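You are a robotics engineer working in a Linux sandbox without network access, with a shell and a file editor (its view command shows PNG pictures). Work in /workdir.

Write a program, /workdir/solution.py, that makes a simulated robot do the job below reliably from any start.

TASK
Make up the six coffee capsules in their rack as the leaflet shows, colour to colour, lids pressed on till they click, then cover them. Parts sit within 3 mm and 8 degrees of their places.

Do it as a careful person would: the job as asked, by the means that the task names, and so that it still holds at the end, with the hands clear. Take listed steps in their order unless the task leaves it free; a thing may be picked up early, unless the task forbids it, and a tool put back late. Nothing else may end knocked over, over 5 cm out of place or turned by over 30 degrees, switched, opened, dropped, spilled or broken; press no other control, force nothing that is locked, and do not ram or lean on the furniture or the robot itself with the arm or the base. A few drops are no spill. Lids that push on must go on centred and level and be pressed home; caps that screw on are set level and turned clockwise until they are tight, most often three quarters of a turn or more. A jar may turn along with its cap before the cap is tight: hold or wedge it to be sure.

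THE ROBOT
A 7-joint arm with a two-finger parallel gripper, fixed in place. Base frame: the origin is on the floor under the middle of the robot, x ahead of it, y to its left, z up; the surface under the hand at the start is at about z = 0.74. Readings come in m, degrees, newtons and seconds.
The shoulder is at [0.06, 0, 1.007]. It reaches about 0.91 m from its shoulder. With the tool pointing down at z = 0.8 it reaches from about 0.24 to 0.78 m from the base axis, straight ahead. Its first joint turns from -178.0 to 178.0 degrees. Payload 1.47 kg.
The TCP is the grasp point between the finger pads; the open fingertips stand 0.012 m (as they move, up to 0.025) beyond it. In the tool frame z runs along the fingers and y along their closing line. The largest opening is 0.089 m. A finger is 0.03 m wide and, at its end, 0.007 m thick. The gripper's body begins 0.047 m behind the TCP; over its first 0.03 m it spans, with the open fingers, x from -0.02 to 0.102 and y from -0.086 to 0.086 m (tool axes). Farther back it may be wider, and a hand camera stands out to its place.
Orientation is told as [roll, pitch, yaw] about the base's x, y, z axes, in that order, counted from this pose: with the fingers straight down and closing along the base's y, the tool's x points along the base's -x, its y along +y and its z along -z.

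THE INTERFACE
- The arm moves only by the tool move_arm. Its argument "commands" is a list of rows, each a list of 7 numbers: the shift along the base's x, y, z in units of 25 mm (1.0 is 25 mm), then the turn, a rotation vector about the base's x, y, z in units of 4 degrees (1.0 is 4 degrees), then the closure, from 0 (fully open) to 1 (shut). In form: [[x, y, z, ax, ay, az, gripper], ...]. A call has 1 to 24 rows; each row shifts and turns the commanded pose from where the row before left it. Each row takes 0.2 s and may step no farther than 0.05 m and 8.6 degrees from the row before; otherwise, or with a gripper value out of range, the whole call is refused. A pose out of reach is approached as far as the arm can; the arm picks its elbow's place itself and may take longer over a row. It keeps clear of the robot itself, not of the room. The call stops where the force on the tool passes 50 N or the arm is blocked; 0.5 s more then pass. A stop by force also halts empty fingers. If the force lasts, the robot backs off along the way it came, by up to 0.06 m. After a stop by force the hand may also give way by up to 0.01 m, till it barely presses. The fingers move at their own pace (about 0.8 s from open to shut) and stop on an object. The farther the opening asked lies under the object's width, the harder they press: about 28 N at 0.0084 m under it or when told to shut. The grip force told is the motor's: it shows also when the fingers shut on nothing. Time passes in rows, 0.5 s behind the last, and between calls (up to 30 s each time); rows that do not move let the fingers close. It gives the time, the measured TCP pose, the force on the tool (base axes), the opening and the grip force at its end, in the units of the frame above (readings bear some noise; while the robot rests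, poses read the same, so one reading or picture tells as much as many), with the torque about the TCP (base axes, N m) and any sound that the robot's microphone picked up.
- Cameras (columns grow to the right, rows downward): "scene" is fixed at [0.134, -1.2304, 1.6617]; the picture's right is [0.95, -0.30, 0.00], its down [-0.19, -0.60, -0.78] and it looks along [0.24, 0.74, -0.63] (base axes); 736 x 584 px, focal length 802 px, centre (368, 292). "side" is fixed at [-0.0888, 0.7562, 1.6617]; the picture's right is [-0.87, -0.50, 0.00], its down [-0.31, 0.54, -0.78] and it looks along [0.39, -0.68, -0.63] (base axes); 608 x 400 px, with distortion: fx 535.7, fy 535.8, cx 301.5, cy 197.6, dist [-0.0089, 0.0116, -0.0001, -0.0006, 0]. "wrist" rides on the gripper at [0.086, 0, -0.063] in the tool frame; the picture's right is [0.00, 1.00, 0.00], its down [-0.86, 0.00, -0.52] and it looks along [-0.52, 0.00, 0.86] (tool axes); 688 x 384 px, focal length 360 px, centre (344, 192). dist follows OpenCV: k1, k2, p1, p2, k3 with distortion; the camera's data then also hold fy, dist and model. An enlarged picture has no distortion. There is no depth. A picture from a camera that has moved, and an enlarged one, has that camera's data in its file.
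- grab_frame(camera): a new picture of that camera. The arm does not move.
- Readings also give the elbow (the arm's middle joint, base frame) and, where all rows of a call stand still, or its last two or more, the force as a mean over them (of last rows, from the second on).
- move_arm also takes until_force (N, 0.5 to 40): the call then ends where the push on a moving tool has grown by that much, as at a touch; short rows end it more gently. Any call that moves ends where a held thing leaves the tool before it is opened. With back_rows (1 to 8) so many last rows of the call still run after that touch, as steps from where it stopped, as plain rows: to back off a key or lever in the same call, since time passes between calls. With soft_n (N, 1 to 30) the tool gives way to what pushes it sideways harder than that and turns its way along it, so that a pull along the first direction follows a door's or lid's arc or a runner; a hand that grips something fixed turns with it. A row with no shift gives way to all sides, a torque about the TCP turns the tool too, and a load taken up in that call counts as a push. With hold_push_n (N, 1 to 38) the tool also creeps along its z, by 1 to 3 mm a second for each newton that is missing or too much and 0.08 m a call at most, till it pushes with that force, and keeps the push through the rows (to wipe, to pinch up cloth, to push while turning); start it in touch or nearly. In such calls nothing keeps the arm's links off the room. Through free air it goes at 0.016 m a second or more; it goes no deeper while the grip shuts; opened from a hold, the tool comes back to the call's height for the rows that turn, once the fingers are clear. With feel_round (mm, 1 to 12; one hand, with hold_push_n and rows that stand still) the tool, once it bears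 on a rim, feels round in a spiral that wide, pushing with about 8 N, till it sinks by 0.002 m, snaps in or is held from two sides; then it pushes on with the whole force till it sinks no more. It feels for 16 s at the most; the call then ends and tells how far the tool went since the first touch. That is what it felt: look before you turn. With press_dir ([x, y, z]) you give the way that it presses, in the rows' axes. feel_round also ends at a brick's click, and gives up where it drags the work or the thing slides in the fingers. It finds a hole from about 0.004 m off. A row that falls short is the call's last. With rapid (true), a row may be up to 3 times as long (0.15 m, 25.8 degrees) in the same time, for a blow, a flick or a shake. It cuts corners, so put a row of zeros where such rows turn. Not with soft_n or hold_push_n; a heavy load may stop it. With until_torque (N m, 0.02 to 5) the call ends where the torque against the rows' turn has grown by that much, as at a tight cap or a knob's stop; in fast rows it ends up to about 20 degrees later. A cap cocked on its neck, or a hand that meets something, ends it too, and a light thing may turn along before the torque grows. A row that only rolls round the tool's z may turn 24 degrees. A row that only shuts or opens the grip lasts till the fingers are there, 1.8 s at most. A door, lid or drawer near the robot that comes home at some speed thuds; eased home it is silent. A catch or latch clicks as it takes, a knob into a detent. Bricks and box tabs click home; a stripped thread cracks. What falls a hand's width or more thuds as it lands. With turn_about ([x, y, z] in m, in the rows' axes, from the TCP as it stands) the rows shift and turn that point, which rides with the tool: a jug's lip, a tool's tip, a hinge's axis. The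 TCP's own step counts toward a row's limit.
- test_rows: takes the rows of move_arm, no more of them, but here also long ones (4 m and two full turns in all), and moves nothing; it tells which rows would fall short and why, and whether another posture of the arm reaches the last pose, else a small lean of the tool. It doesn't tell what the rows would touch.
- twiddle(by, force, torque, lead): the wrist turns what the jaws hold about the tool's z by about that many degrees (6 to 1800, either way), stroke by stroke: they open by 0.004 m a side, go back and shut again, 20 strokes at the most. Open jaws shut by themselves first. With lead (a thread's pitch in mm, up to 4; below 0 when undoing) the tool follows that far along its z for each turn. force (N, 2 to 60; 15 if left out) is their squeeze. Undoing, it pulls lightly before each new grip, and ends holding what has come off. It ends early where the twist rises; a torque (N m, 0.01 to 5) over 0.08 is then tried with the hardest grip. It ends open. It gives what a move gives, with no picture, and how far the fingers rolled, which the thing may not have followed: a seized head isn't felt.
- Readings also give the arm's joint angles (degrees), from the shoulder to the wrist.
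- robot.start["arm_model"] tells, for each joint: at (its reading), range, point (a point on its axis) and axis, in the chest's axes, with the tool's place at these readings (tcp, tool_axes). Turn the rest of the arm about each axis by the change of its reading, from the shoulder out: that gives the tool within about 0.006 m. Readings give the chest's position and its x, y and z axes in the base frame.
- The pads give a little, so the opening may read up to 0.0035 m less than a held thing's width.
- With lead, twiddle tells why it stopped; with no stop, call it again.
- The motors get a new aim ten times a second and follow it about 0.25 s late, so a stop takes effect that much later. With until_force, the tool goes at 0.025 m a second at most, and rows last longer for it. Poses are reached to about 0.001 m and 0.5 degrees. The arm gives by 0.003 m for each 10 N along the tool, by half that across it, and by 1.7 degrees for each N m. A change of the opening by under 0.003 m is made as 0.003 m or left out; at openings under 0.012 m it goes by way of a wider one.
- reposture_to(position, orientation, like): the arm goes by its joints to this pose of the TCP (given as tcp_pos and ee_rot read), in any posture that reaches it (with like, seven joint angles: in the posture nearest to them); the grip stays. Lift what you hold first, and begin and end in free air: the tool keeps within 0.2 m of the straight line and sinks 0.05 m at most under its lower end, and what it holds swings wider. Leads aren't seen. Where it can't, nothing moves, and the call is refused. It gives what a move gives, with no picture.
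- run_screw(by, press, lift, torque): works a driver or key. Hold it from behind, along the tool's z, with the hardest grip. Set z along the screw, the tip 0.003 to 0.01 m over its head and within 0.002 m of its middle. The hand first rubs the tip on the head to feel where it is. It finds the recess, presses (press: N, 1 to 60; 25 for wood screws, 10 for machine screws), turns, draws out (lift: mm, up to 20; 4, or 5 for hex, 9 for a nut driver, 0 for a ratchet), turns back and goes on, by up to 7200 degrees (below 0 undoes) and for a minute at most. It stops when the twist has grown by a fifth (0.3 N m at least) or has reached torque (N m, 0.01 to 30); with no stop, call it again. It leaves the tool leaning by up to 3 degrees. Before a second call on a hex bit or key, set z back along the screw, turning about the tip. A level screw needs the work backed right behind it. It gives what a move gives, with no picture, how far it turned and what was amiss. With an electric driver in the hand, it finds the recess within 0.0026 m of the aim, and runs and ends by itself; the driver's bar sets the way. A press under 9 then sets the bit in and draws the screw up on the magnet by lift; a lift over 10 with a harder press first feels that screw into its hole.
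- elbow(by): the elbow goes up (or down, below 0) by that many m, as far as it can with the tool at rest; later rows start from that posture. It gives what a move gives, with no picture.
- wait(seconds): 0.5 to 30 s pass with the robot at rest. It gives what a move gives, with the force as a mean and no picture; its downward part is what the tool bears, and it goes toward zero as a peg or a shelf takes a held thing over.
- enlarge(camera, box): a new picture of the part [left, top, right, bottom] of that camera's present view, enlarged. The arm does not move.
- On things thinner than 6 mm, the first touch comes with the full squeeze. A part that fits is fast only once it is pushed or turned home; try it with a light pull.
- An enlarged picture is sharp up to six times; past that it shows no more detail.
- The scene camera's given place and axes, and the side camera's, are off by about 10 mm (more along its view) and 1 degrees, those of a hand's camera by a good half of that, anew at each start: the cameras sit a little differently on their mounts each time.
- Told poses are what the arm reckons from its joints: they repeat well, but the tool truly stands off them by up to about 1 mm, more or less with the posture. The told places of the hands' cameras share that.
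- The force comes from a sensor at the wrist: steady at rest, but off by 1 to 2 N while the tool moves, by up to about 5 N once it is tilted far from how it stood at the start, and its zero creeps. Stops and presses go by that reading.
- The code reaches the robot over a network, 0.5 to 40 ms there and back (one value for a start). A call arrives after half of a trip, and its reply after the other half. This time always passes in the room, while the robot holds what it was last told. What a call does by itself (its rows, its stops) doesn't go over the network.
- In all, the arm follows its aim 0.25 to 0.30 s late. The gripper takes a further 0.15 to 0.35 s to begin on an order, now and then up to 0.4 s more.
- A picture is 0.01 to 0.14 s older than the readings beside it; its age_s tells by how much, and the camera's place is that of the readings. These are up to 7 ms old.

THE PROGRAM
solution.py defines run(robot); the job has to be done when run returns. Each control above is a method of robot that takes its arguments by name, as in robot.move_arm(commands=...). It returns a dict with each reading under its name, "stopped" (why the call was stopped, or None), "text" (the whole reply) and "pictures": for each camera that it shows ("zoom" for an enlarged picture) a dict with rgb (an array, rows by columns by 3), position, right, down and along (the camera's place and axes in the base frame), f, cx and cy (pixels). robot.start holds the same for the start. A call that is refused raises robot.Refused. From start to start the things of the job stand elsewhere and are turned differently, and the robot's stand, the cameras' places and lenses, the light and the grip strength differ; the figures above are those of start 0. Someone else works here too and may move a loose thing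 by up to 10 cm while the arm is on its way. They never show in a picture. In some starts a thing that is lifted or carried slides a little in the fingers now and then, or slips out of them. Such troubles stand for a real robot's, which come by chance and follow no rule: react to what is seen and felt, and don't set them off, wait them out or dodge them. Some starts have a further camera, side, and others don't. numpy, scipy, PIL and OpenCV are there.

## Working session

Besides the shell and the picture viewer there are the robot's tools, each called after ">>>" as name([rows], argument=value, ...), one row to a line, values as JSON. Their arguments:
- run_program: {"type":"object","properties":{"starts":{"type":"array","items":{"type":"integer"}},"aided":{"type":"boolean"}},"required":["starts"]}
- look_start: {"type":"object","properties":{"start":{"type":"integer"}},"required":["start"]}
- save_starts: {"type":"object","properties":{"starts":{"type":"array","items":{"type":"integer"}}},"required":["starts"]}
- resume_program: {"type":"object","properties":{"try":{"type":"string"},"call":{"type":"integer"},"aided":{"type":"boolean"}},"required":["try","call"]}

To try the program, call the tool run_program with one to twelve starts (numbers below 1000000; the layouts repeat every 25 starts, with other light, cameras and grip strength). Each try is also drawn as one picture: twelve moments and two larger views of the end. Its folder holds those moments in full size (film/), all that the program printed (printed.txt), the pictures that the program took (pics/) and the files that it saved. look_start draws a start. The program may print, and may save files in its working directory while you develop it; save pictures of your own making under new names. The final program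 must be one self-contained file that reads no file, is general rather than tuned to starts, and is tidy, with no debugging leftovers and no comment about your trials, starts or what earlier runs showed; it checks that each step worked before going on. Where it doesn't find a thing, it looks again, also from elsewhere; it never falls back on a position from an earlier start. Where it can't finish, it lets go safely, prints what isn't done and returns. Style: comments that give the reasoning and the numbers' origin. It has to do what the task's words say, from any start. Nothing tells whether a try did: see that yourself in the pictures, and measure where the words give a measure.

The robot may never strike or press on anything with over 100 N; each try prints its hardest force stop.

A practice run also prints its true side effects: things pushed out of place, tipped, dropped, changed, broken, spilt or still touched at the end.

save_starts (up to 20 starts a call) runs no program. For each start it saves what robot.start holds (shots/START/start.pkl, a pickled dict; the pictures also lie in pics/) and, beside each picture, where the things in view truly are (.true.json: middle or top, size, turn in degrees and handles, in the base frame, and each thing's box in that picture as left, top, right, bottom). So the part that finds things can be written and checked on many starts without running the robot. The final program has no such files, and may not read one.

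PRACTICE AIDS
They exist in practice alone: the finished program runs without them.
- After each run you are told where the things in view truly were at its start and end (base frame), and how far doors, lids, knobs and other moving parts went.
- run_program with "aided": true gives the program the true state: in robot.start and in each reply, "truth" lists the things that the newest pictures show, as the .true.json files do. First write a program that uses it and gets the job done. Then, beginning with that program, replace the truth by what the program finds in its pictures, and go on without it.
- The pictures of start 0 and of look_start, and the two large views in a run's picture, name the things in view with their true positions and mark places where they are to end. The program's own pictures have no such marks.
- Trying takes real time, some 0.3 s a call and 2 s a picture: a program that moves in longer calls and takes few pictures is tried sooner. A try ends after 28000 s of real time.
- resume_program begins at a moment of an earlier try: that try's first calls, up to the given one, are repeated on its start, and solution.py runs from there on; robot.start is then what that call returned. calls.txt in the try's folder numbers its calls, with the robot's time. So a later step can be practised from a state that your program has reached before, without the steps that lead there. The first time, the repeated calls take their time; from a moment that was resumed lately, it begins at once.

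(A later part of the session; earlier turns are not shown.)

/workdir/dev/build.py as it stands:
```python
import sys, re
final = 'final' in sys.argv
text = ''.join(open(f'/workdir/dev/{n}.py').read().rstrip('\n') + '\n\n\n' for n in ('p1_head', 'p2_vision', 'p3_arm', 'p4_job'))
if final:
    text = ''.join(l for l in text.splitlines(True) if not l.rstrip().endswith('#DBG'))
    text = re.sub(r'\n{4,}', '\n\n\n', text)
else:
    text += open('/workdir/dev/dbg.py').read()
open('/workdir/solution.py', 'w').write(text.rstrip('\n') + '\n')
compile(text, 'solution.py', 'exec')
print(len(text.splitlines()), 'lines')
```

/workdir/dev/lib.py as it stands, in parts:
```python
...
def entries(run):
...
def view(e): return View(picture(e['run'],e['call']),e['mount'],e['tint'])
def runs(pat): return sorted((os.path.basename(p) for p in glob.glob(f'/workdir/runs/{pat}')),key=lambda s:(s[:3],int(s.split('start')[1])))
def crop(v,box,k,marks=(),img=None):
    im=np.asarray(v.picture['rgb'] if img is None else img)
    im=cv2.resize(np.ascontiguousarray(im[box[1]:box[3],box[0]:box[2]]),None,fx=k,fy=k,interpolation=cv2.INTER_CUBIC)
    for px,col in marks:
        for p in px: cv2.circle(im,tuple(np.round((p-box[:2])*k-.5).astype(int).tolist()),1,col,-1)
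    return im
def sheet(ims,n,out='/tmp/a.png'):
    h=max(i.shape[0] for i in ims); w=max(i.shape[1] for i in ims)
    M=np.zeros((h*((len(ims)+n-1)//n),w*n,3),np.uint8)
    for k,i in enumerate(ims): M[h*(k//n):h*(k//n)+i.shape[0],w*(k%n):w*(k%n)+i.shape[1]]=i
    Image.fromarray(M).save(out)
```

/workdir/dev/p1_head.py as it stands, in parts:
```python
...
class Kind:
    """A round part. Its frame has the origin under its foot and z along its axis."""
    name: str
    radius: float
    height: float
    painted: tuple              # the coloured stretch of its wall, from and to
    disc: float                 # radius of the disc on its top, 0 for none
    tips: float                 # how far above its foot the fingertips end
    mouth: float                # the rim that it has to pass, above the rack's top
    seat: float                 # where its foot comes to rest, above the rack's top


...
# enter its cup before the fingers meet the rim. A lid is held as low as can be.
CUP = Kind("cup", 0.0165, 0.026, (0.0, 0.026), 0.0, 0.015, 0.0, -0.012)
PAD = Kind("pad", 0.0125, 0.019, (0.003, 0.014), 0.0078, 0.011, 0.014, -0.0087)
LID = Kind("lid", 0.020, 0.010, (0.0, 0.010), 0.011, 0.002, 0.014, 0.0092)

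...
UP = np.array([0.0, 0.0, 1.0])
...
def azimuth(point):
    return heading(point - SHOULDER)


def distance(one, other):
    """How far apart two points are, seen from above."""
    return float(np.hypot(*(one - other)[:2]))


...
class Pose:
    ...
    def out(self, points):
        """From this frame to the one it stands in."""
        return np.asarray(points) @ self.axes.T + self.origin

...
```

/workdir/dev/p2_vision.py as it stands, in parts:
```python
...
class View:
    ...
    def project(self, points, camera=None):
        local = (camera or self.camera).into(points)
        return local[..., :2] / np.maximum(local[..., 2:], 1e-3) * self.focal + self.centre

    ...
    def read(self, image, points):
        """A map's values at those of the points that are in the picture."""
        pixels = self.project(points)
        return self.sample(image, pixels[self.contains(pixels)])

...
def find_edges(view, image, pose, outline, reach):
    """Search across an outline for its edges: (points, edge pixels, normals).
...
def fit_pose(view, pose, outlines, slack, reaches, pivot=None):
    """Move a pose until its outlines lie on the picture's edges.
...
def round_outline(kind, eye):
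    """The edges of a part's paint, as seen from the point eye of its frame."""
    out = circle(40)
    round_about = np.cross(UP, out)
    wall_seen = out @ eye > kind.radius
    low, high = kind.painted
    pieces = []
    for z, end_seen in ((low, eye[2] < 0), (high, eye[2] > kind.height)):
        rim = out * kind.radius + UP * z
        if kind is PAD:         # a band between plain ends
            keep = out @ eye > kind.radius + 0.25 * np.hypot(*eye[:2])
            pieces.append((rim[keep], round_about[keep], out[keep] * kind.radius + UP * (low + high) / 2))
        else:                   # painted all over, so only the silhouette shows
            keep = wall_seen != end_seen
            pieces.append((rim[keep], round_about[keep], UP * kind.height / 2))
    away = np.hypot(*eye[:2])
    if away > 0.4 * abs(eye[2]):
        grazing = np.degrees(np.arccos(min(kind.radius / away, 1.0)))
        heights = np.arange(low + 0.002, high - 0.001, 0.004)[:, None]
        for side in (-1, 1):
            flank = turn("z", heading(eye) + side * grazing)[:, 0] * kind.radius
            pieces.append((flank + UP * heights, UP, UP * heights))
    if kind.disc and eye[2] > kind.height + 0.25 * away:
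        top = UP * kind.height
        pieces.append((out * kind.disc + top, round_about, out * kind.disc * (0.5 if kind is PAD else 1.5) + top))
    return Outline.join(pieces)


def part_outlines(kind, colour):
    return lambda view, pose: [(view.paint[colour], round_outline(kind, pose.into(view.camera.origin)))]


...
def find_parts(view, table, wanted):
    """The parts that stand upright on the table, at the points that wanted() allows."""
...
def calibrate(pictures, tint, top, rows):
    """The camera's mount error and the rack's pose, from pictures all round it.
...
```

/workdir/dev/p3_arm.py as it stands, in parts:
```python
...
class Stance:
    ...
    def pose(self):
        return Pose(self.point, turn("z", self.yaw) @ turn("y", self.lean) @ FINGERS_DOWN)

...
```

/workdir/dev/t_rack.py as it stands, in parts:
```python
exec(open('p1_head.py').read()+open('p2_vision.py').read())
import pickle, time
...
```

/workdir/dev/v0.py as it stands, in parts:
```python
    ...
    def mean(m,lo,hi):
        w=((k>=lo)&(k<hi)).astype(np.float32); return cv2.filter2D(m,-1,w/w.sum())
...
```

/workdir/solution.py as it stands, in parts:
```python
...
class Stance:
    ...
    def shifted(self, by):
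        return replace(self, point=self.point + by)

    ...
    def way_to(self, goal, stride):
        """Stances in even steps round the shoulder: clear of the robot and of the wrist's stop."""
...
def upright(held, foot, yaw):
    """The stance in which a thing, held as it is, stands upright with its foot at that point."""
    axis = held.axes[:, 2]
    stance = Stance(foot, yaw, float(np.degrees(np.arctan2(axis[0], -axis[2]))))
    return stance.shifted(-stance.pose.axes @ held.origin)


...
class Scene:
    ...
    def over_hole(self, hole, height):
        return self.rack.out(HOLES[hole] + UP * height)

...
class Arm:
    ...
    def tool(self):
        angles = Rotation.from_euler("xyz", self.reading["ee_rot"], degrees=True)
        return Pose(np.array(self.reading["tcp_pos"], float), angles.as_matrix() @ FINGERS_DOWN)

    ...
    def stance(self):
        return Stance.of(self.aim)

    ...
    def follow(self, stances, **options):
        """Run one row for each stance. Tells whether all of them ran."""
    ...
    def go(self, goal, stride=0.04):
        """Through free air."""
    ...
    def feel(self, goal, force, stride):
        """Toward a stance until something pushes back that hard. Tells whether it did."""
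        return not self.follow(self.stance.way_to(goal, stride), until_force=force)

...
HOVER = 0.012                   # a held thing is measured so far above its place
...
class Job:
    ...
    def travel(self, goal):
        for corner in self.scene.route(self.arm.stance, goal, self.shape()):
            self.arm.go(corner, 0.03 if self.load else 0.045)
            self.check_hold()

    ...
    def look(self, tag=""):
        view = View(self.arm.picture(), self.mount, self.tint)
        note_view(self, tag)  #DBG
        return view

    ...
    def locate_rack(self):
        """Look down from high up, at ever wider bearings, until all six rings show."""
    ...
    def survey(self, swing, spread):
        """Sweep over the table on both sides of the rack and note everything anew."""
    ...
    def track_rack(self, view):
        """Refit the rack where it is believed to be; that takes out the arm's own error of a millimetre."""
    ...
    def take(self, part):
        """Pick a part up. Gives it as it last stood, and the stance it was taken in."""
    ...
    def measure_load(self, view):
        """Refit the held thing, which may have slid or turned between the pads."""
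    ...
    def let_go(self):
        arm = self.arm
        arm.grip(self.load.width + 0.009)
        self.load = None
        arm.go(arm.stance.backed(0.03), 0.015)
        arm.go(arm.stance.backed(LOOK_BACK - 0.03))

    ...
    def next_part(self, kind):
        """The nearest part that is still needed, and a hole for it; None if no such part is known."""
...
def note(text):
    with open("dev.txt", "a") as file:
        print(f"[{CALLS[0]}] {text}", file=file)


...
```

>>> run_program(starts=[0,1,2], aided=true)

```text
start 0: the program ran to its end; ended at 120 s after 107 calls; force stops 0; side effects: cap cup0 is still touched; picture: runs/010_start0/film.png
truly, at the start (base frame, m): red capsule cup middle [0.425, 0.173, 0.753], turned 86.0 degrees; red coffee pad middle [0.322, 0.054, 0.749], turned 12.0 degrees; red capsule cup middle [0.569, -0.007, 0.753], turned 32.0 degrees; red coffee pad middle [0.628, 0.064, 0.749], turned -147.0 degrees; gold capsule cup middle [0.438, 0.031, 0.753], turned -86.0 degrees; gold coffee pad middle [0.227, -0.245, 0.749], turned 164.0 degrees; gold capsule cup middle [0.287, -0.09, 0.753], turned -67.0 degrees; gold coffee pad middle [0.356, 0.109, 0.749], turned -95.0 degrees; teal capsule cup middle [0.503, 0.159, 0.753], turned -46.0 degrees; teal coffee pad middle [0.397, 0.275, 0.749], turned -163.0 degrees; teal capsule cup middle [0.593, -0.192, 0.753], turned 50.0 degrees; teal coffee pad middle [0.377, -0.012, 0.749], turned -59.0 degrees; clear cover middle [0.536, -0.569, 0.769], turned 87.0 degrees; red capsule lid middle [0.431, -0.394, 0.745], turned 23.0 degrees; red capsule lid middle [0.306, -0.398, 0.745], turned 90.0 degrees; gold capsule lid middle [0.308, -0.487, 0.745], turned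 -178.0 degrees
truly, at the end (base frame, m): red capsule cup middle [0.476, -0.134, 0.788], turned 43.0 degrees; red coffee pad middle [0.322, 0.054, 0.749], turned 12.0 degrees; red capsule cup middle [0.569, -0.007, 0.753], turned 32.0 degrees; red coffee pad middle [0.628, 0.064, 0.749], turned -147.0 degrees; gold capsule cup middle [0.415, -0.2, 0.763], turned -131.0 degrees; gold coffee pad middle [0.227, -0.245, 0.749], turned 164.0 degrees; gold capsule cup middle [0.475, -0.2, 0.763], turned -71.0 degrees; gold coffee pad middle [0.356, 0.109, 0.749], turned -95.0 degrees; teal capsule cup middle [0.503, 0.159, 0.753], turned -46.0 degrees; teal coffee pad middle [0.397, 0.275, 0.749], turned -163.0 degrees; teal capsule cup middle [0.593, -0.192, 0.753], turned 50.0 degrees; teal coffee pad middle [0.377, -0.012, 0.749], turned -59.0 degrees; clear cover middle [0.536, -0.569, 0.769], turned 87.0 degrees; red capsule lid middle [0.431, -0.394, 0.745], turned 23.0 degrees; red capsule lid middle [0.306, -0.398, 0.745], turned 90.0 degrees; gold capsule lid middle [0.308, -0.487, 0.745], turned -178.0 degrees
cup: the arm stopped on its way (stopped in row 2: the held thing left the tool; the commanded pose is now the measured one)
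cup: the cup does not go in
Not done: still holding

start 1: the program ran to its end; ended at 170 s after 143 calls; force stops 0; side effects: cap cup1 is still touched; picture: runs/010_start1/film.png
truly, at the start (base frame, m): red capsule cup middle [0.36, 0.279, 0.753], turned 36.0 degrees; red coffee pad middle [0.462, 0.367, 0.749], turned 4.0 degrees; red capsule cup middle [0.565, 0.23, 0.753], turned 74.0 degrees; red coffee pad middle [0.274, -0.027, 0.749], turned 11.0 degrees; gold capsule cup middle [0.423, 0.155, 0.753], turned 134.0 degrees; gold coffee pad middle [0.326, 0.426, 0.749], turned 52.0 degrees; gold capsule cup middle [0.321, 0.196, 0.753], turned 31.0 degrees; gold coffee pad middle [0.527, 0.175, 0.749], turned -168.0 degrees; teal capsule cup middle [0.514, 0.369, 0.753], turned -106.0 degrees; teal coffee pad middle [0.294, 0.077, 0.749], turned 153.0 degrees; teal capsule cup middle [0.249, 0.22, 0.753], turned 59.0 degrees; teal coffee pad middle [0.565, -0.036, 0.749], turned 67.0 degrees; clear cover middle [0.537, -0.283, 0.769], turned 179.0 degrees; red capsule lid middle [0.394, -0.451, 0.745], turned 83.0 degrees; red capsule lid middle [0.305, -0.113, 0.745], turned -89.0 degrees; gold capsule lid middle [0.375, -0.311, 0.745], turned 89.0 degrees
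truly, at the end (base frame, m): red capsule cup middle [0.476, 0.016, 0.763], turned -5.0 degrees; red coffee pad middle [0.462, 0.367, 0.749], turned 4.0 degrees; red capsule cup middle [0.417, 0.015, 0.788], turned 50.0 degrees; red coffee pad middle [0.274, -0.027, 0.749], turned 11.0 degrees; gold capsule cup middle [0.416, -0.049, 0.763], turned 103.0 degrees; gold coffee pad middle [0.326, 0.426, 0.749], turned 52.0 degrees; gold capsule cup middle [0.476, -0.05, 0.763], turned -13.0 degrees; gold coffee pad middle [0.527, 0.175, 0.749], turned -168.0 degrees; teal capsule cup middle [0.514, 0.369, 0.753], turned -106.0 degrees; teal coffee pad middle [0.294, 0.077, 0.749], turned 153.0 degrees; teal capsule cup middle [0.475, -0.115, 0.763], turned -5.0 degrees; teal coffee pad middle [0.565, -0.036, 0.749], turned 67.0 degrees; clear cover middle [0.537, -0.283, 0.769], turned 179.0 degrees; red capsule lid middle [0.394, -0.451, 0.745], turned 83.0 degrees; red capsule lid middle [0.305, -0.113, 0.745], turned -89.0 degrees; gold capsule lid middle [0.375, -0.311, 0.745], turned 89.0 degrees
cup: the cup does not go in
Not done: still holding

start 2: the program ran to its end; ended at 569 s after 493 calls; force stops 0; side effects: none; picture: runs/010_start2/film.png
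truly, at the start (base frame, m): red capsule cup middle [0.319, -0.065, 0.753], turned -180.0 degrees; red coffee pad middle [0.303, 0.218, 0.749], turned 61.0 degrees; red capsule cup middle [0.506, 0.156, 0.753], turned 82.0 degrees; red coffee pad middle [0.672, 0.203, 0.749], turned 9.0 degrees; gold capsule cup middle [0.453, 0.038, 0.753], turned 166.0 degrees; gold coffee pad middle [0.474, -0.357, 0.749], turned -16.0 degrees; gold capsule cup middle [0.487, 0.22, 0.753], turned 5.0 degrees; gold coffee pad middle [0.582, 0.15, 0.749], turned 97.0 degrees; teal capsule cup middle [0.553, 0.057, 0.753], turned -69.0 degrees; teal coffee pad middle [0.376, 0.0, 0.749], turned -125.0 degrees; teal capsule cup middle [0.509, -0.011, 0.753], turned 98.0 degrees; teal coffee pad middle [0.37, -0.179, 0.749], turned -139.0 degrees; clear cover middle [0.7, -0.476, 0.769], turned 76.0 degrees; red capsule lid middle [0.354, -0.545, 0.745], turned 161.0 degrees; red capsule lid middle [0.349, -0.398, 0.745], turned -133.0 degrees; gold capsule lid middle [0.399, -0.634, 0.745], turned 93.0 degrees
truly, at the end (base frame, m): red capsule cup middle [0.526, -0.134, 0.763], turned 178.0 degrees; red coffee pad middle [0.526, -0.133, 0.763], turned 2.0 degrees; red capsule cup middle [0.466, -0.135, 0.763], turned 44.0 degrees; red coffee pad middle [0.466, -0.135, 0.763], turned -120.0 degrees; gold capsule cup middle [0.525, -0.2, 0.763], turned 137.0 degrees; gold coffee pad middle [0.466, -0.201, 0.763], turned -1.0 degrees; gold capsule cup middle [0.466, -0.2, 0.763], turned 46.0 degrees; gold coffee pad middle [0.525, -0.199, 0.763], turned 55.0 degrees; teal capsule cup middle [0.466, -0.266, 0.763], turned -109.0 degrees; teal coffee pad middle [0.524, -0.266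, 0.763], turned -152.0 degrees; teal capsule cup middle [0.524, -0.266, 0.763], turned 72.0 degrees; teal coffee pad middle [0.465, -0.265, 0.763], turned -156.0 degrees; clear cover middle [0.494, -0.199, 0.779], turned 90.0 degrees; red capsule lid middle [0.466, -0.135, 0.775], turned -155.0 degrees; red capsule lid middle [0.526, -0.134, 0.775], turned -95.0 degrees; gold capsule lid middle [0.466, -0.2, 0.775], turned 129.0 degrees
cup: the arm stopped on its way (stopped in row 13: the held thing left the tool; the commanded pose is now the measured one)
cup: the arm stopped on its way (stopped in row 4: the held thing left the tool; the commanded pose is now the measured one)
cup: the arm stopped on its way (stopped in row 3: the held thing left the tool; the commanded pose is now the measured one)
Done.
```

```bash
cd /workdir/runs; for s in 0 1; do echo "--- $s"; grep -v -E "stance|track|survey" 010_start$s/dev.txt | cut -c1-170; done
```

```text
--- 0
[4] rack score 0.99
[26] cal (8, np.float64(0.209483958878659)) top 0.7618 rack [ 0.4462 -0.2001  0.7618] 0.18 mount [ 3.  -3.9 -6.6  6.3 -3.6  6.5] tint [171.17    160.2     129.26001]
[41] == gold cup -> 3
[44] saw gold cup 0.92 [ 0.2877 -0.0907  0.7526]
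[48]    truth gripped: gold capsule cup in tool [-1.   0.7 26. ] tilt 0 yaw 135
[52]    truth hover cup 3: gold capsule cup in tool [-1.2  0.4 26.3] tilt 0 yaw 135
[52] load 0.31 c 0.60 0.66 shift [-0.1  0.3  0. ] tilt 0.2 yaw -0.0
[54] insert cup sunk 1.1 of 12.0 force [-0.1  0.3  0.2]
[56]    truth hover cup 3: gold capsule cup in tool [-1.1  0.6 26.4] tilt 0 yaw 135
[56] load 0.31 c 0.68 0.70 shift [ 0.4 -0.1  0. ] tilt 0.2 yaw 0.0
[58] insert cup sunk 11.9 of 12.0 force [0.2 0.1 0.6]
[62] == gold cup -> 2
[65] saw gold cup 0.91 [0.4387 0.0307 0.7526]
[69]    truth gripped: gold capsule cup in tool [-1.3  0.6 26.6] tilt 0 yaw 89
[73]    truth hover cup 2: gold capsule cup in tool [-1.4  0.1 26.6] tilt 0 yaw 89
[73] load 0.38 c 0.66 0.70 shift [0.4 0.4 0. ] tilt 0.2 yaw 0.0
[75] insert cup sunk 3.1 of 12.0 force [0.2 0.  0.3]
[77]    truth hover cup 2: gold capsule cup in tool [-0.9  0.3 26.9] tilt 0 yaw 89
[77] load 0.42 c 0.69 0.69 shift [-0.   0.1  0. ] tilt 0.2 yaw 0.0
[79] insert cup sunk 1.6 of 12.0 force [0.3 0.1 0. ]
[80] TROUBLE the arm stopped on its way (stopped in row 2: the held thing left the tool; the commanded pose is now the measured one)
[81]    truth trouble: gold capsule cup in tool [-2.8  1.7 51.4] tilt 0 yaw 78
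[84] == red cup -> 5
[87] saw red cup 0.81 [0.4261 0.1732 0.7526]
[91]    truth gripped: red capsule cup in tool [-0.2  1.  26.5] tilt 0 yaw -119
[95]    truth hover cup 5: red capsule cup in tool [-0.2  0.5 26.4] tilt 0 yaw -119
[95] load 0.44 c 0.80 0.80 shift [0.9 0.  0. ] tilt 0.0 yaw 0.0
[97] insert cup sunk 1.4 of 12.0 force [0.1 0.2 0.5]
[99]    truth hover cup 5: red capsule cup in tool [-0.3  0.1 26.4] tilt 0 yaw -119
[99] load 0.38 c 0.80 0.81 shift [-0.  -0.2  0. ] tilt 0.0 yaw -0.0
[101] insert cup sunk 1.6 of 12.0 force [-0.3  0.   0.2]
[103]    truth hover cup 5: red capsule cup in tool [-0.6  0.3 26.5] tilt 1 yaw -119
[103] load 0.52 c 0.81 0.80 shift [0.2 0.2 0. ] tilt 0.1 yaw -0.0
[105] insert cup sunk 1.4 of 12.0 force [0.1 0.2 0.6]
[106] TROUBLE the cup does not go in
[107]    truth trouble: red capsule cup in tool [-0.4  0.4 26.2] tilt 1 yaw -119
--- 1
[4] rack score 0.38
[6] rack score 0.94
[28] cal (8, np.float64(0.29535519769587476)) top 0.7617 rack [ 0.4457 -0.0496  0.7617] -0.00 mount [ 6.8 -2.1 -5.6  8.8 -0.  10.6] tint [184.38    171.20001 135.95999]
[43] == teal cup -> 1
[47] saw teal cup 0.77 [0.2497 0.2197 0.7525]
[51]    truth gripped: teal capsule cup in tool [-0.9  0.2 26.8] tilt 0 yaw -169
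[55]    truth hover cup 1: teal capsule cup in tool [-0.8  0.3 27.3] tilt 0 yaw -169
[55] load 0.40 c 0.82 0.83 shift [ 0.9 -0.4  0. ] tilt 0.3 yaw 0.0
[57] insert cup sunk 1.2 of 12.0 force [ 0.2 -0.1  0.4]
[59]    truth hover cup 1: teal capsule cup in tool [-0.8  0.2 27.6] tilt 1 yaw -169
[59] load 0.48 c 0.82 0.82 shift [ 0.  -0.3  0. ] tilt 0.4 yaw 0.0
[61] insert cup sunk 11.9 of 12.0 force [ 0.  -0.1  0.6]
[65] == gold cup -> 3
[68] saw gold cup 0.89 [0.3212 0.1966 0.7525]
[72]    truth gripped: gold capsule cup in tool [ 0.1 -0.5 27. ] tilt 0 yaw 174
[76]    truth hover cup 3: gold capsule cup in tool [-0.3  0.1 27.5] tilt 0 yaw 175
[76] load 0.44 c 0.55 0.70 shift [ 1.3 -0.2  0. ] tilt 0.2 yaw 0.0
[78] insert cup sunk 11.8 of 12.0 force [ 0.1 -0.1  0.1]
[82] == gold cup -> 2
[85] saw gold cup 0.87 [0.4226 0.1549 0.7525]
[89]    truth gripped: gold capsule cup in tool [-0.2  0.  26.9] tilt 0 yaw -69
[93]    truth hover cup 2: gold capsule cup in tool [-0.9 -0.  26.9] tilt 0 yaw -69
[93] load 0.40 c 0.65 0.69 shift [ 0.5 -0.1  0. ] tilt 0.3 yaw 0.0
[95] insert cup sunk 12.3 of 12.0 force [0.1 0.1 1.2]
[99] == red cup -> 5
[102] saw red cup 0.85 [0.3599 0.2797 0.7525]
[106]    truth gripped: red capsule cup in tool [-0.4  0.8 26.8] tilt 0 yaw 172
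[110]    truth hover cup 5: red capsule cup in tool [-0.8  0.2 26.3] tilt 0 yaw 173
[110] load 0.50 c 0.75 0.78 shift [ 1.5 -0.5  0. ] tilt 0.4 yaw 0.0
[112] insert cup sunk 1.4 of 12.0 force [-0.1 -0.2  1. ]
[114]    truth hover cup 5: red capsule cup in tool [-0.   0.3 26.2] tilt 0 yaw 173
[114] load 0.52 c 0.81 0.80 shift [-0.2 -0.2  0. ] tilt 0.2 yaw 0.0
[116] insert cup sunk 12.4 of 12.0 force [ 0.7 -0.1  1.2]
[120] == red cup -> 4
[123] saw red cup 0.78 [0.5648 0.2303 0.7525]
[127]    truth gripped: red capsule cup in tool [-0.7 -0.4 27. ] tilt 0 yaw -131
[131]    truth hover cup 4: red capsule cup in tool [ 0.1 -0.5 27.1] tilt 0 yaw -131
[131] load 0.42 c 0.83 0.88 shift [ 1.1 -0.5  0. ] tilt 0.1 yaw -0.0
[133] insert cup sunk 1.4 of 12.0 force [-0.3  0.   1. ]
[135]    truth hover cup 4: red capsule cup in tool [-0.8  0.5 26.4] tilt 1 yaw -132
[135] load 0.48 c 0.86 0.89 shift [-0.2  0.3  0. ] tilt 0.1 yaw 0.0
[137] insert cup sunk 2.2 of 12.0 force [0.6 0.  0.3]
[139]    truth hover cup 4: red capsule cup in tool [-0.2  0.6 26.8] tilt 2 yaw -132
[139] load 0.38 c 0.89 0.89 shift [-0.2  0.   0. ] tilt 0.3 yaw 0.0
[141] insert cup sunk 1.6 of 12.0 force [-0.4  0.2  0.8]
[142] TROUBLE the cup does not go in
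[143]    truth trouble: red capsule cup in tool [ 0.1  0.4 26.4] tilt 5 yaw -133
```

```bash
cd /workdir/runs; grep -v -E "stance|track|survey|saw" 010_start2/dev.txt | cut -c1-150 | head -150
```

```text
[4] rack score 0.97
[26] cal (8, np.float64(0.16329314314044077)) top 0.7628 rack [ 0.4958 -0.2     0.7628] 0.05 mount [-2.9  5.1  9.2 -1.5  1.2 -0.2] tint [173.3  148.3 
[41] == red cup -> 5
[48]    truth gripped: red capsule cup in tool [-0.6  0.2 28.2] tilt 0 yaw 14
[52]    truth hover cup 5: red capsule cup in tool [-0.5  1.3 28.7] tilt 0 yaw 14
[52] load 0.37 c 0.72 0.79 shift [-0.5  0.4  0. ] tilt 0.1 yaw -0.0
[54] insert cup sunk 11.7 of 12.0 force [-0.6  0.2  2.5]
[58] == gold cup -> 3
[65]    truth gripped: gold capsule cup in tool [-1.4  0.6 28. ] tilt 0 yaw -20
[69]    truth hover cup 3: gold capsule cup in tool [-1.4  0.6 27.9] tilt 0 yaw -19
[69] load 0.27 c 0.60 0.59 shift [0.4 0.3 0. ] tilt 0.2 yaw 0.0
[71] insert cup sunk 11.9 of 12.0 force [0.2 0.  0.8]
[75] == teal cup -> 1
[82]    truth gripped: teal capsule cup in tool [-0.9  1.1 27.9] tilt 0 yaw -81
[86]    truth hover cup 1: teal capsule cup in tool [-1.7  0.7 28. ] tilt 0 yaw -80
[86] load 0.37 c 0.78 0.81 shift [0.4 0.4 0. ] tilt 0.2 yaw 0.0
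[88] insert cup sunk 12.0 of 12.0 force [ 0.1 -0.2  0.4]
[92] == red cup -> 4
[99]    truth gripped: red capsule cup in tool [-0.4  0.7 27.7] tilt 0 yaw -117
[103]    truth hover cup 4: red capsule cup in tool [-0.4  1.1 27.1] tilt 0 yaw -118
[103] load 0.42 c 0.80 0.84 shift [0.6 0.5 0. ] tilt 0.2 yaw 0.0
[105] insert cup sunk 1.2 of 12.0 force [ 0.1 -0.6  0.4]
[107]    truth hover cup 4: red capsule cup in tool [-0.9  0.8 27.3] tilt 0 yaw -118
[107] load 0.38 c 0.73 0.81 shift [-0.1 -0.6  0. ] tilt 0.3 yaw 0.0
[109] insert cup sunk 1.7 of 12.0 force [ 0.2 -0.3 -0.2]
[111]    truth hover cup 4: red capsule cup in tool [-0.4  1.  27.4] tilt 0 yaw -118
[111] load 0.38 c 0.73 0.83 shift [-0.3  0.3  0. ] tilt 0.5 yaw 0.0
[113] insert cup sunk 12.3 of 12.0 force [ 0.2 -0.2  0. ]
[117] == gold cup -> 2
[124]    truth gripped: gold capsule cup in tool [-1.2  0.6 27.4] tilt 0 yaw 158
[126] TROUBLE the arm stopped on its way (stopped in row 13: the held thing left the tool; the commanded pose is now the measured one)
[127]    truth trouble: red capsule cup in tool [25.   4.  86.1] tilt 0 yaw 14
[130] == gold cup -> 2
[137]    truth gripped: gold capsule cup in tool [ 1.   1.4 27.7] tilt 0 yaw -108
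[141]    truth hover cup 2: gold capsule cup in tool [-1.2  0.6 27.6] tilt 0 yaw -108
[141] load 0.23 c 0.62 0.66 shift [0.2 0.7 0. ] tilt 0.2 yaw 0.0
[143] insert cup sunk 12.3 of 12.0 force [-0.1  0.1  1.6]
[147] == teal cup -> 0
[154]    truth gripped: teal capsule cup in tool [-1.   0.6 27.6] tilt 0 yaw 104
[156] TROUBLE the arm stopped on its way (stopped in row 4: the held thing left the tool; the commanded pose is now the measured one)
[157]    truth trouble: teal capsule cup in tool [ 16.5 -48.4  96.1] tilt 0 yaw 108
[160] == teal cup -> 0
[167]    truth gripped: teal capsule cup in tool [-0.8  1.3 27.3] tilt 0 yaw 113
[169] TROUBLE the arm stopped on its way (stopped in row 3: the held thing left the tool; the commanded pose is now the measured one)
[170]    truth trouble: red capsule cup in tool [-18.5  82.4  84.8] tilt 0 yaw 12
[173] == teal cup -> 0
[180]    truth gripped: teal capsule cup in tool [-1.1  1.8 28.2] tilt 0 yaw 104
[184]    truth hover cup 0: teal capsule cup in tool [-1.   0.8 28.1] tilt 0 yaw 104
[184] load 0.31 c 0.80 0.73 shift [ 0.9 -0.1  0. ] tilt 0.1 yaw -0.0
[186] insert cup sunk 1.6 of 12.0 force [-0.3 -0.4  0.2]
[188]    truth hover cup 0: teal capsule cup in tool [-1.3  1.5 28.5] tilt 0 yaw 103
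[188] load 0.42 c 0.67 0.84 shift [-0.5  0.3  0. ] tilt 0.1 yaw 0.0
[190] insert cup sunk 12.4 of 12.0 force [ 0.2 -0.5  0.3]
[194] == teal pad -> 1
[201]    truth gripped: teal coffee pad in tool [-0.5  0.3 26.9] tilt 0 yaw 55
[205]    truth hover pad 1: teal coffee pad in tool [-0.8  0.6 28.3] tilt 0 yaw 56
[205] load 0.62 c 0.88 0.86 shift [-0.5  0.2  0. ] tilt 0.2 yaw 0.0
[207] insert pad sunk 10.0 of 9.3 force [ 0.3 -0.4  0.2]
[211] == red pad -> 5
[218]    truth gripped: red coffee pad in tool [-1.3  0.6 27. ] tilt 0 yaw -161
[222]    truth hover pad 5: red coffee pad in tool [-1.3  0.5 28.2] tilt 0 yaw -161
[222] load 0.58 c 0.77 0.81 shift [0.2 0.1 0. ] tilt 0.1 yaw 0.0
[224] insert pad sunk 9.9 of 9.4 force [ 0.4 -0.4  0.3]
[228] == teal pad -> 0
[235]    truth gripped: teal coffee pad in tool [-1.3  0.6 26.6] tilt 0 yaw 61
[239]    truth hover pad 0: teal coffee pad in tool [-1.2  1.3 27.9] tilt 0 yaw 61
[239] load 0.68 c 0.89 0.90 shift [-0.2  0.5  0. ] tilt 0.1 yaw 0.0
[241] insert pad sunk 9.2 of 9.0 force [ 0.3 -0.6 -0.2]
[245] == gold pad -> 3
[252]    truth gripped: gold coffee pad in tool [-1.5  0.7 26.9] tilt 0 yaw -99
[257]    truth hover pad 3: gold coffee pad in tool [-0.6  1.2 26.9] tilt 0 yaw -99
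[257] load 0.68 c 0.77 0.77 shift [0.4 0.6 0. ] tilt 0.2 yaw 0.0
[259] insert pad sunk 9.4 of 9.3 force [ 0.3 -0.4  0.3]
[263] == gold pad -> 2
[270]    truth gripped: gold coffee pad in tool [-0.2  0.7 27. ] tilt 0 yaw -155
[274]    truth hover pad 2: gold coffee pad in tool [-0.6  1.1 27.4] tilt 0 yaw -156
[274] load 0.62 c 0.85 0.78 shift [-0.5  0.2  0. ] tilt 0.1 yaw -0.0
[276] insert pad sunk 9.3 of 9.4 force [ 0.3 -0.8  0.2]
[280] == red pad -> 4
[287]    truth gripped: red coffee pad in tool [-1.9 -1.3 27.7] tilt 0 yaw 81
[292]    truth hover pad 4: red coffee pad in tool [-0.8  0.4 27.6] tilt 0 yaw 80
[292] load 0.70 c 0.77 0.85 shift [0.8 0.  0. ] tilt 0.2 yaw 0.0
[294] insert pad sunk 10.2 of 10.1 force [-0.1 -0.5 -0.1]
[298] == teal lid -> 1
[305]    truth gripped: red capsule lid in tool [116.4  63.1  22.7] tilt 0 yaw 94
[309]    truth hover lid 1: teal capsule cup in tool [-0.7  0.8 52.5] tilt 0 yaw -80
[309] load 0.57 c 0.70 0.75 shift [-1.   0.5  0. ] tilt 0.2 yaw 0.0
[311] insert lid sunk 4.6 of 4.8 force [-1.2  0.1  5.2]
[327] press first 0.0 last -1.4 push [-4.8  2.8 25. ] ['heard: snap']
[328] == red lid -> 5
[335]    truth gripped: red capsule lid in tool [-1.2  1.5 21.8] tilt 0 yaw 102
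[339]    truth hover lid 5: red capsule lid in tool [-0.   0.4 22.2] tilt 0 yaw 101
[339] load 0.54 c 0.77 0.76 shift [-0.2  0.1  0. ] tilt 0.1 yaw 0.0
[341] insert lid sunk 4.9 of 4.8 force [-0.1 -0.3  1.2]
[353] press first -0.1 last -1.6 push [-3.4  0.4 14.7] ['heard: snap']
[354] == gold lid -> 3
[361]    truth gripped: red capsule lid in tool [-6.7 99.2 21.9] tilt 0 yaw 33
[365]    truth hover lid 3: gold capsule cup in tool [-0.5  0.6 52.5] tilt 0 yaw -20
[365] load 0.42 c 0.59 0.61 shift [0.4 0.1 0. ] tilt 0.2 yaw 0.0
[367] insert lid sunk 5.1 of 4.8 force [-0.1 -0.8  1.6]
[381] press first 0.2 last -1.9 push [-3.5  1.9 20.2] ['heard: snap']
[382] == red lid -> 4
[389]    truth gripped: red capsule lid in tool [-0.2  0.7 22. ] tilt 0 yaw 43
[393]    truth hover lid 4: red capsule lid in tool [-0.2  0.4 21.9] tilt 0 yaw 43
[393] load 0.55 c 0.86 0.85 shift [0.1 0.2 0. ] tilt 0.4 yaw 0.0
[395] insert lid sunk 5.5 of 4.8 force [-1.3 -0.4  4.8]
[407] press first -0.1 last -1.9 push [-4.1  1.3 15.8] ['heard: snap']
[408] == teal lid -> 0
[415]    truth gripped: gold capsule lid in tool [ 37.6 -87.2  21.6] tilt 0 yaw -18
[419]    truth hover lid 0: teal coffee pad in tool [-0.5  0.8 52.1] tilt 0 yaw 56
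[419] load 0.44 c 0.80 0.83 shift [-0.1  0.2  0. ] tilt 0.1 yaw 0.0
[421] insert lid sunk 5.7 of 4.8 force [-1.4  0.1  5.9]
[433] press first 0.0 last -1.7 push [-4.7  1.4 15.8] ['heard: snap']
[434] == gold lid -> 2
[441]    truth gripped: gold capsule lid in tool [-5.7  2.2 23.7] tilt 0 yaw -25
[445]    truth aside: gold capsule lid in tool [-6.   0.1 23.1] tilt 0 yaw -25
[445] load 0.45 c 0.63 0.62 shift [-0.1  0.1  0. ] tilt 0.2 yaw 0.0
[450] == gold lid -> 2
[456]    truth gripped: gold capsule lid in tool [-1.5  0.8 21.7] tilt 0 yaw -25
[460]    truth hover lid 2: gold capsule lid in tool [-1.5  0.6 22.3] tilt 0 yaw -25
[460] load 0.45 c 0.63 0.64 shift [-0.4  0.2  0. ] tilt 0.1 yaw 0.0
[462] insert lid sunk 4.8 of 4.8 force [ 0.  -0.7  1.4]
[473] press first -0.1 last -1.9 push [-3.1  1.1 12.9] ['heard: snap']
[477] cover 0.83
[481]    truth gripped: clear cover in tool [-15.5   1.7  37. ] tilt 0 yaw -68
[483]    truth cover held: clear cover in tool [-15.2   0.9  37.5] tilt 0 yaw -68
[483] load 0.72 c 0.39 0.46 shift [-0.5  1.   0. ] tilt 0.1 yaw 0.2
[486]    truth cover hover: clear cover in tool [-15.    0.9  36.7] tilt 0 yaw -68
[486] load 0.71 c 0.43 0.43 shift [-0.1 -0.3  0. ] tilt 0.2 yaw 0.1
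[488] cover sunk 13.3
[492] cover after 0.76 (array([-0.0008,  0.0009, -0.012 ]), -0.008902341992410356)
```

```bash
cd /workdir/dev
cat > /tmp/t.py <<'EOF'
exec(open('/workdir/dev/lib.py').read())
K=dict(cup=CUP,pad=PAD,lid=LID); ims=[]
for e in entries('010_start2'):
    if (e['tag']=='gripped' or e['tag'].startswith('hover')) and 'cover' not in e['name'] and e['call'] in (201,205,252,257,218,222,305,309,361,365,335,339):
        col,k=e['name'].split(); v=view(e); pose=e['tool']@e['held']; (img,o),=part_outlines(K[k],col)(v,pose)
        pts,ed,n=find_edges(v,img,pose,o,0.002)
        c=v.project(pose.out(UP*0.008)).astype(int)
        ims.append(crop(v,[c[0]-75,c[1]-62,c[0]+75,c[1]+62],3,[(v.project(pose.out(o.points)),(0,255,255)),(ed,(255,0,255))]))
sheet(ims,4)
EOF
python3 /tmp/t.py
```

```text
(no output)
```

View /tmp/a.png

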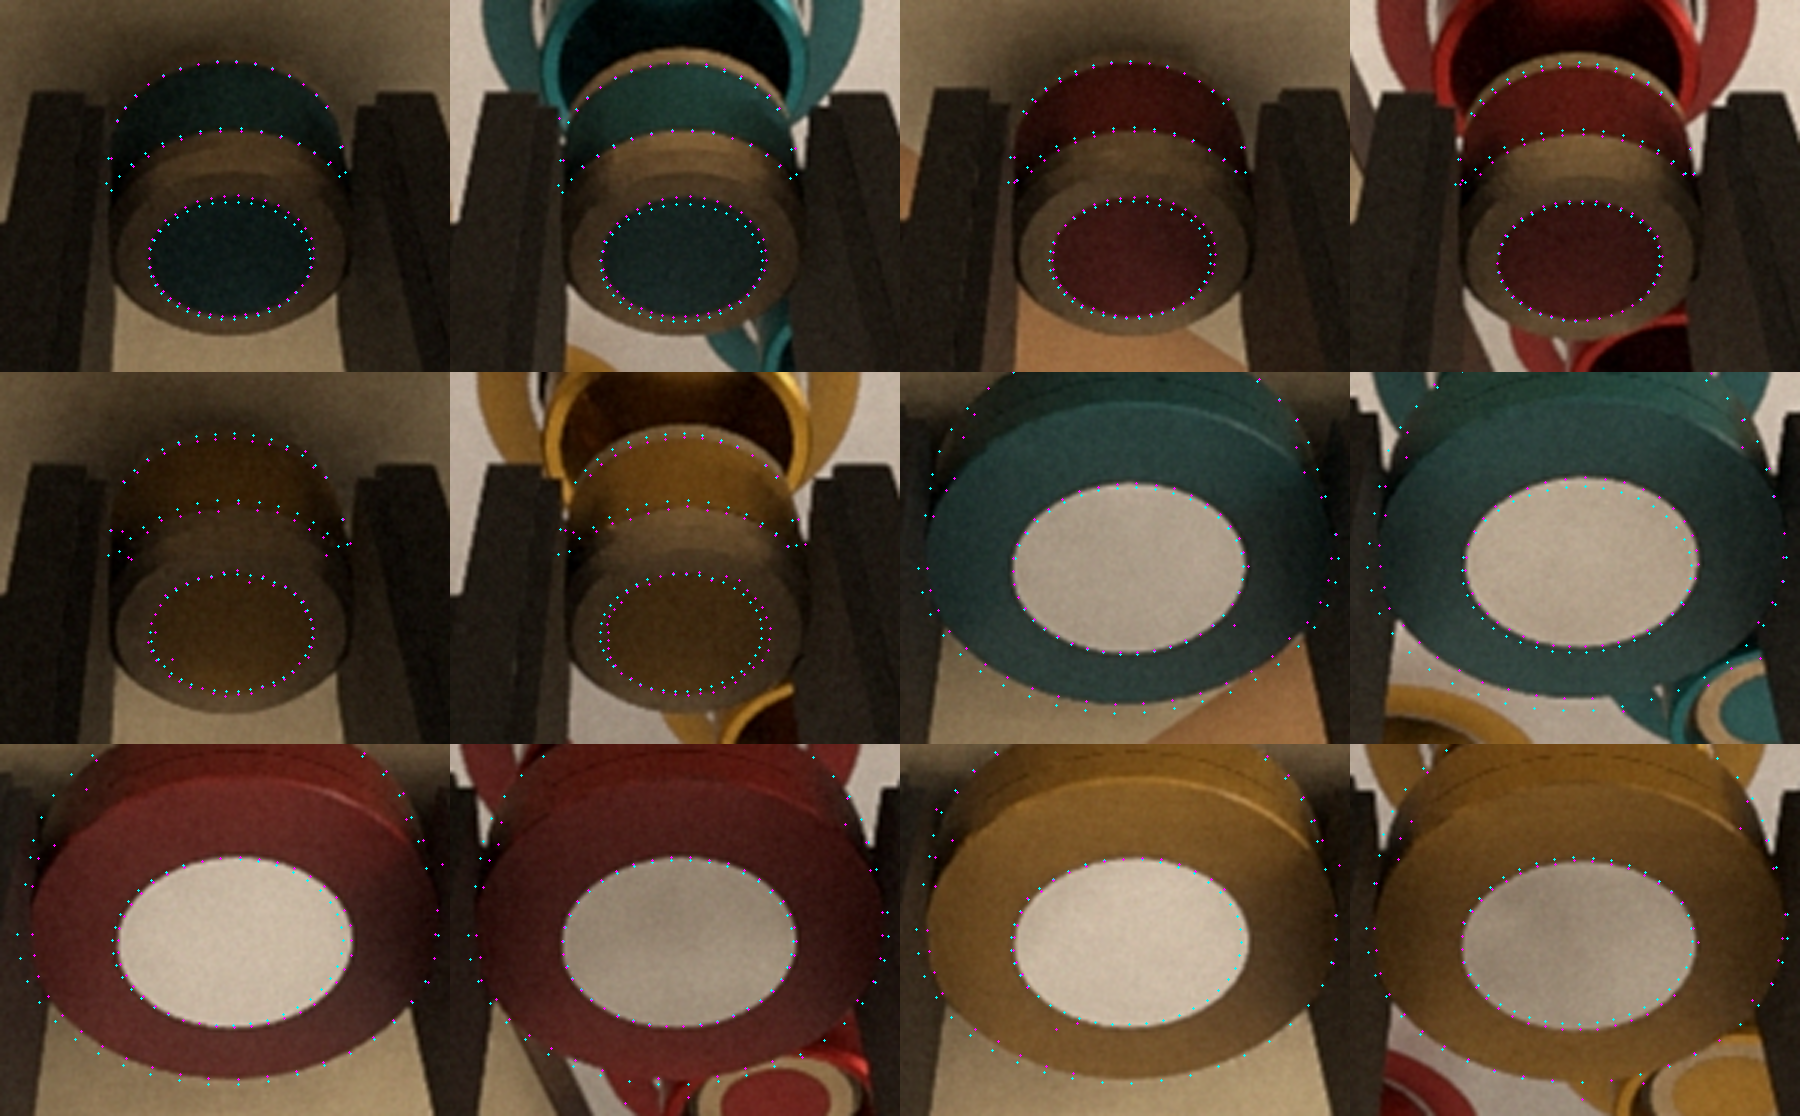

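```bash
cd /workdir/dev; cat > t_dims.py <<'EOF'
exec(open('/workdir/dev/lib.py').read())
K=dict(cup=CUP,pad=PAD,lid=LID)
E=[e for r in runs(sys.argv[1]) for e in entries(r)]
for name,kind in K.items():
    data=[]
    for e in E:
        if not e['name'].endswith(name): continue
        if e['tag']=='gripped' or e['tag'].startswith('hover'):
            col=e['name'].split()[0]; v=view(e); pose=e['tool']@e['held']
            pose,_=fit_pose(v,pose,part_outlines(kind,col),(.003,.003,0,0,0,0),(.002,.001)); data.append((v,pose,col))
        elif e['tag'].startswith('part') and len(data)%2==0:
            v=view(e)
            for p in find_parts(v,e['table'],lambda q: distance(q,e['tool'].origin)<0.02):
                if p.kind is kind: data.append((v,p.pose,p.colour))
    obs=[]
    for v,pose,col in data:
        (img,o),=part_outlines(kind,col)(v,pose); pts,ed,n=find_edges(v,img,pose,o,0.001)
        rad=np.hypot(pts[:,0],pts[:,1]); lo,hi=kind.painted
        cls=np.where(rad<kind.radius-.003,3,np.where(pts[:,2]<lo+.0009,0,np.where(pts[:,2]>hi-.0009,1,2)))
        obs.append((v,pose,pts,ed,n,cls,rad))
    def res(s,split=False):
        out=[]
        for k,(v,pose,pts,ed,n,cls,rad) in enumerate(obs):
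            q=pts*1; q[:,:2]*=((rad+s[cls])/rad)[:,None]; q[:,2]+=np.array([s[4],s[5],0,0])[cls]; q[:,:2]+=s[6+2*k:8+2*k]
            out.append(((v.project(pose.out(q))-ed)*n).sum(1))
        return np.concatenate(out+[s[:6]/.001*3])
    f=least_squares(res,np.zeros(6+2*len(obs)),loss='cauchy',f_scale=.5,x_scale=1e-3)
    cl=np.concatenate([o[5] for o in obs])
    print(name,len(obs),'dr low,high,flank,disc',(f.x[:4]*1e3).round(2),'dz low,high',(f.x[4:6]*1e3).round(2),'res',[np.median(abs(f.fun[:len(cl)][cl==c])).round(2) for c in range(4) if (cl==c).any()],'shift',(f.x[6:].reshape(-1,2).mean(0)*1e3).round(2))
EOF
python3 t_dims.py '010_*'
```

```text
cup 48 dr low,high,flank,disc [ 0.15 -0.18 -0.1   0.  ] dz low,high [-1.57 -1.87] res [np.float64(0.25), np.float64(0.25), np.float64(0.81)] shift [-1.2  -0.24]
pad 13 dr low,high,flank,disc [ 0.07 -0.2   0.01  0.15] dz low,high [0.85 0.68] res [np.float64(0.22), np.float64(0.19), np.float64(0.39), np.float64(0.19)] shift [0.2  0.06]
lid 15 dr low,high,flank,disc [-0.22 -0.39 -0.17  0.18] dz low,high [-0.67 -0.38] res [np.float64(0.29), np.float64(0.27), np.float64(0.66), np.float64(0.14)] shift [-0.09  0.11]
```

```bash
cd /workdir/dev; sed -i 's|return np.concatenate(out+\[s\[:6\]/.001\*3\])|return np.concatenate(out+[s[:6]/.001*3,np.full(400,(s[4]+s[5])/.001*3*(kind is not PAD))])|; s|np.array(\[s\[4\],s\[5\],0,0\])|np.array([s[4],s[5],0,0])|' t_dims.py; python3 t_dims.py '010_*'
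```

```text
cup 48 dr low,high,flank,disc [-0.04 -0.44 -0.38 -0.  ] dz low,high [ 0.48 -0.49] res [np.float64(0.25), np.float64(0.28), np.float64(0.79)] shift [ 0.06 -0.01]
pad 13 dr low,high,flank,disc [ 0.07 -0.2   0.01  0.15] dz low,high [0.85 0.68] res [np.float64(0.22), np.float64(0.19), np.float64(0.39), np.float64(0.19)] shift [0.2  0.06]
lid 15 dr low,high,flank,disc [ 0.16 -0.51 -0.18  0.18] dz low,high [ 0.22 -0.23] res [np.float64(0.42), np.float64(0.28), np.float64(0.67), np.float64(0.13)] shift [-0.08  0.1 ]
```

```bash
cd /workdir/dev; python3 - <<'EOF'
s=open('p1_head.py').read()
s=s.replace("    painted: tuple              # the coloured stretch of its wall, from and to","    painted: tuple              # (radius, height) of the circles where its wall's paint is seen to end")
s=s.replace("0.026, (0.0, 0.026), 0.0,","0.026, ((0.0164, 0.0005), (0.0161, 0.0255)), 0.0,")
s=s.replace("0.019, (0.003, 0.014), 0.0078,","0.019, ((0.0125, 0.0038), (0.0124, 0.0147)), 0.008,")
s=s.replace("0.010, (0.0, 0.010), 0.011,","0.010, ((0.020, 0.0002), (0.0195, 0.0098)), 0.0112,")
open('p1_head.py','w').write(s)
s=open('p2_vision.py').read()
s=s.replace("""    low, high = kind.painted
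    pieces = []
    for z, end_seen in ((low, eye[2] < 0), (high, eye[2] > kind.height)):
        rim = out * kind.radius + UP * z
""","""    (_, low), (_, high) = kind.painted
    pieces = []
    for (radius, z), end_seen in zip(kind.painted, (eye[2] < 0, eye[2] > kind.height)):
        rim = out * radius + UP * z
""")
s=s.replace("[:, 0] * kind.radius\n","[:, 0] * kind.painted[1][0]\n")
open('p2_vision.py','w').write(s)
EOF
cat > ex7.py <<'EOF'
def run(robot):
    job=Job(robot); arm,scene=job.arm,job.scene
    job.locate_rack(); job.calibrate(); job.survey(90,54)
    part,hole=job.next_part(CUP); job.take(part)
    mouth=scene.over_hole(hole,0)
    st=upright(job.load.held,mouth,azimuth(mouth)+180)
    job.travel(st.shifted(UP*HOVER))
    v=job.look('hover'); job.measure_load(v); job.track_rack(v); mouth=scene.over_hole(hole,0)
    st=upright(job.load.held,mouth,st.yaw)
    def rep(t): note(f"{t}: foot {((arm.tool.out(job.load.held.origin)-mouth)*1e3).round(1)} F {arm.force} t {arm.reading['t']} {arm.reading['text'].splitlines()[-1][:230]}")
    for method in ('soft','softhold','feel'):
        for off in ([0,0],[1.2,0],[-1.2,0],[0,1.8],[-1.8,0],[2.6,0],[0,-3.5]):
            s=st.shifted(np.array([*off,0])*1e-3)
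            arm.go(s.shifted(UP*0.004),0.01); t0=arm.reading['t']
            if method=='soft':
                arm.follow(arm.stance.way_to(s.shifted(-UP*0.012),0.0015),until_force=8,soft_n=1); rep(f'{method} {off} t0 {t0}')
            else:
                if arm.feel(s.shifted(-UP*0.012),3,0.0015):
                    rep('   touch')
                    if arm.tool.out(job.load.held.origin)[2]>mouth[2]-0.008:
                        if method=='feel': arm.follow([arm.stance]*3,hold_push_n=6,feel_round=4)
                        else: arm.follow([arm.stance]*8,hold_push_n=6,soft_n=1)
                rep(f'{method} {off} t0 {t0}')
            arm.aim=arm.tool
            arm.go(arm.stance.shifted(UP*0.016),0.005); arm.go(st.shifted(UP*HOVER),0.01); job.look('hover')
    arm.feel(st.shifted(-UP*0.012),3,0.0015); job.let_go()
EOF
python3 build.py; cat ex7.py >> ../solution.py
```

```text
1294 lines
```

>>> run_program(starts=[1], aided=true)

```text
start 1: the program crashed; ended at 227 s after 164 calls; force stops 0; side effects: cap cup5 is still touched; picture: runs/011_start1/film.png
truly, at the start (base frame, m): red capsule cup middle [0.36, 0.279, 0.753], turned 36.0 degrees; red coffee pad middle [0.462, 0.367, 0.749], turned 4.0 degrees; red capsule cup middle [0.565, 0.23, 0.753], turned 74.0 degrees; red coffee pad middle [0.274, -0.027, 0.749], turned 11.0 degrees; gold capsule cup middle [0.423, 0.155, 0.753], turned 134.0 degrees; gold coffee pad middle [0.326, 0.426, 0.749], turned 52.0 degrees; gold capsule cup middle [0.321, 0.196, 0.753], turned 31.0 degrees; gold coffee pad middle [0.527, 0.175, 0.749], turned -168.0 degrees; teal capsule cup middle [0.514, 0.369, 0.753], turned -106.0 degrees; teal coffee pad middle [0.294, 0.077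, 0.749], turned 153.0 degrees; teal capsule cup middle [0.249, 0.22, 0.753], turned 59.0 degrees; teal coffee pad middle [0.565, -0.036, 0.749], turned 67.0 degrees; clear cover middle [0.537, -0.283, 0.769], turned 179.0 degrees; red capsule lid middle [0.394, -0.451, 0.745], turned 83.0 degrees; red capsule lid middle [0.305, -0.113, 0.745], turned -89.0 degrees; gold capsule lid middle [0.375, -0.311, 0.745], turned 89.0 degrees
truly, at the end (base frame, m): red capsule cup middle [0.36, 0.279, 0.753], turned 36.0 degrees; red coffee pad middle [0.462, 0.367, 0.749], turned 4.0 degrees; red capsule cup middle [0.565, 0.23, 0.753], turned 74.0 degrees; red coffee pad middle [0.274, -0.027, 0.749], turned 11.0 degrees; gold capsule cup middle [0.423, 0.155, 0.753], turned 134.0 degrees; gold coffee pad middle [0.326, 0.426, 0.749], turned 52.0 degrees; gold capsule cup middle [0.321, 0.196, 0.753], turned 31.0 degrees; gold coffee pad middle [0.527, 0.175, 0.749], turned -168.0 degrees; teal capsule cup middle [0.514, 0.369, 0.753], turned -106.0 degrees; teal coffee pad middle [0.294, 0.077, 0.749], turned 153.0 degrees; teal capsule cup middle [0.472, -0.117, 0.78], turned -1.0 degrees; teal coffee pad middle [0.565, -0.036, 0.749], turned 67.0 degrees; clear cover middle [0.537, -0.283, 0.769], turned 179.0 degrees; red capsule lid middle [0.394, -0.451, 0.745], turned 83.0 degrees; red capsule lid middle [0.305, -0.113, 0.745], turned -89.0 degrees; gold capsule lid middle [0.375, -0.311, 0.745], turned 89.0 degrees
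Traceback (most recent call last):
  File "solution.py", line 1319, in run
    arm.go(arm.stance.shifted(UP*0.016),0.005); arm.go(st.shifted(UP*HOVER),0.01); job.look('hover')
    ~~~~~~^^^^^^^^^^^^^^^^^^^^^^^^^^^^^^^^^^^^
  File "solution.py", line 798, in go
    raise Trouble("the arm fell short")
<run_path>.Trouble: the arm fell short
```

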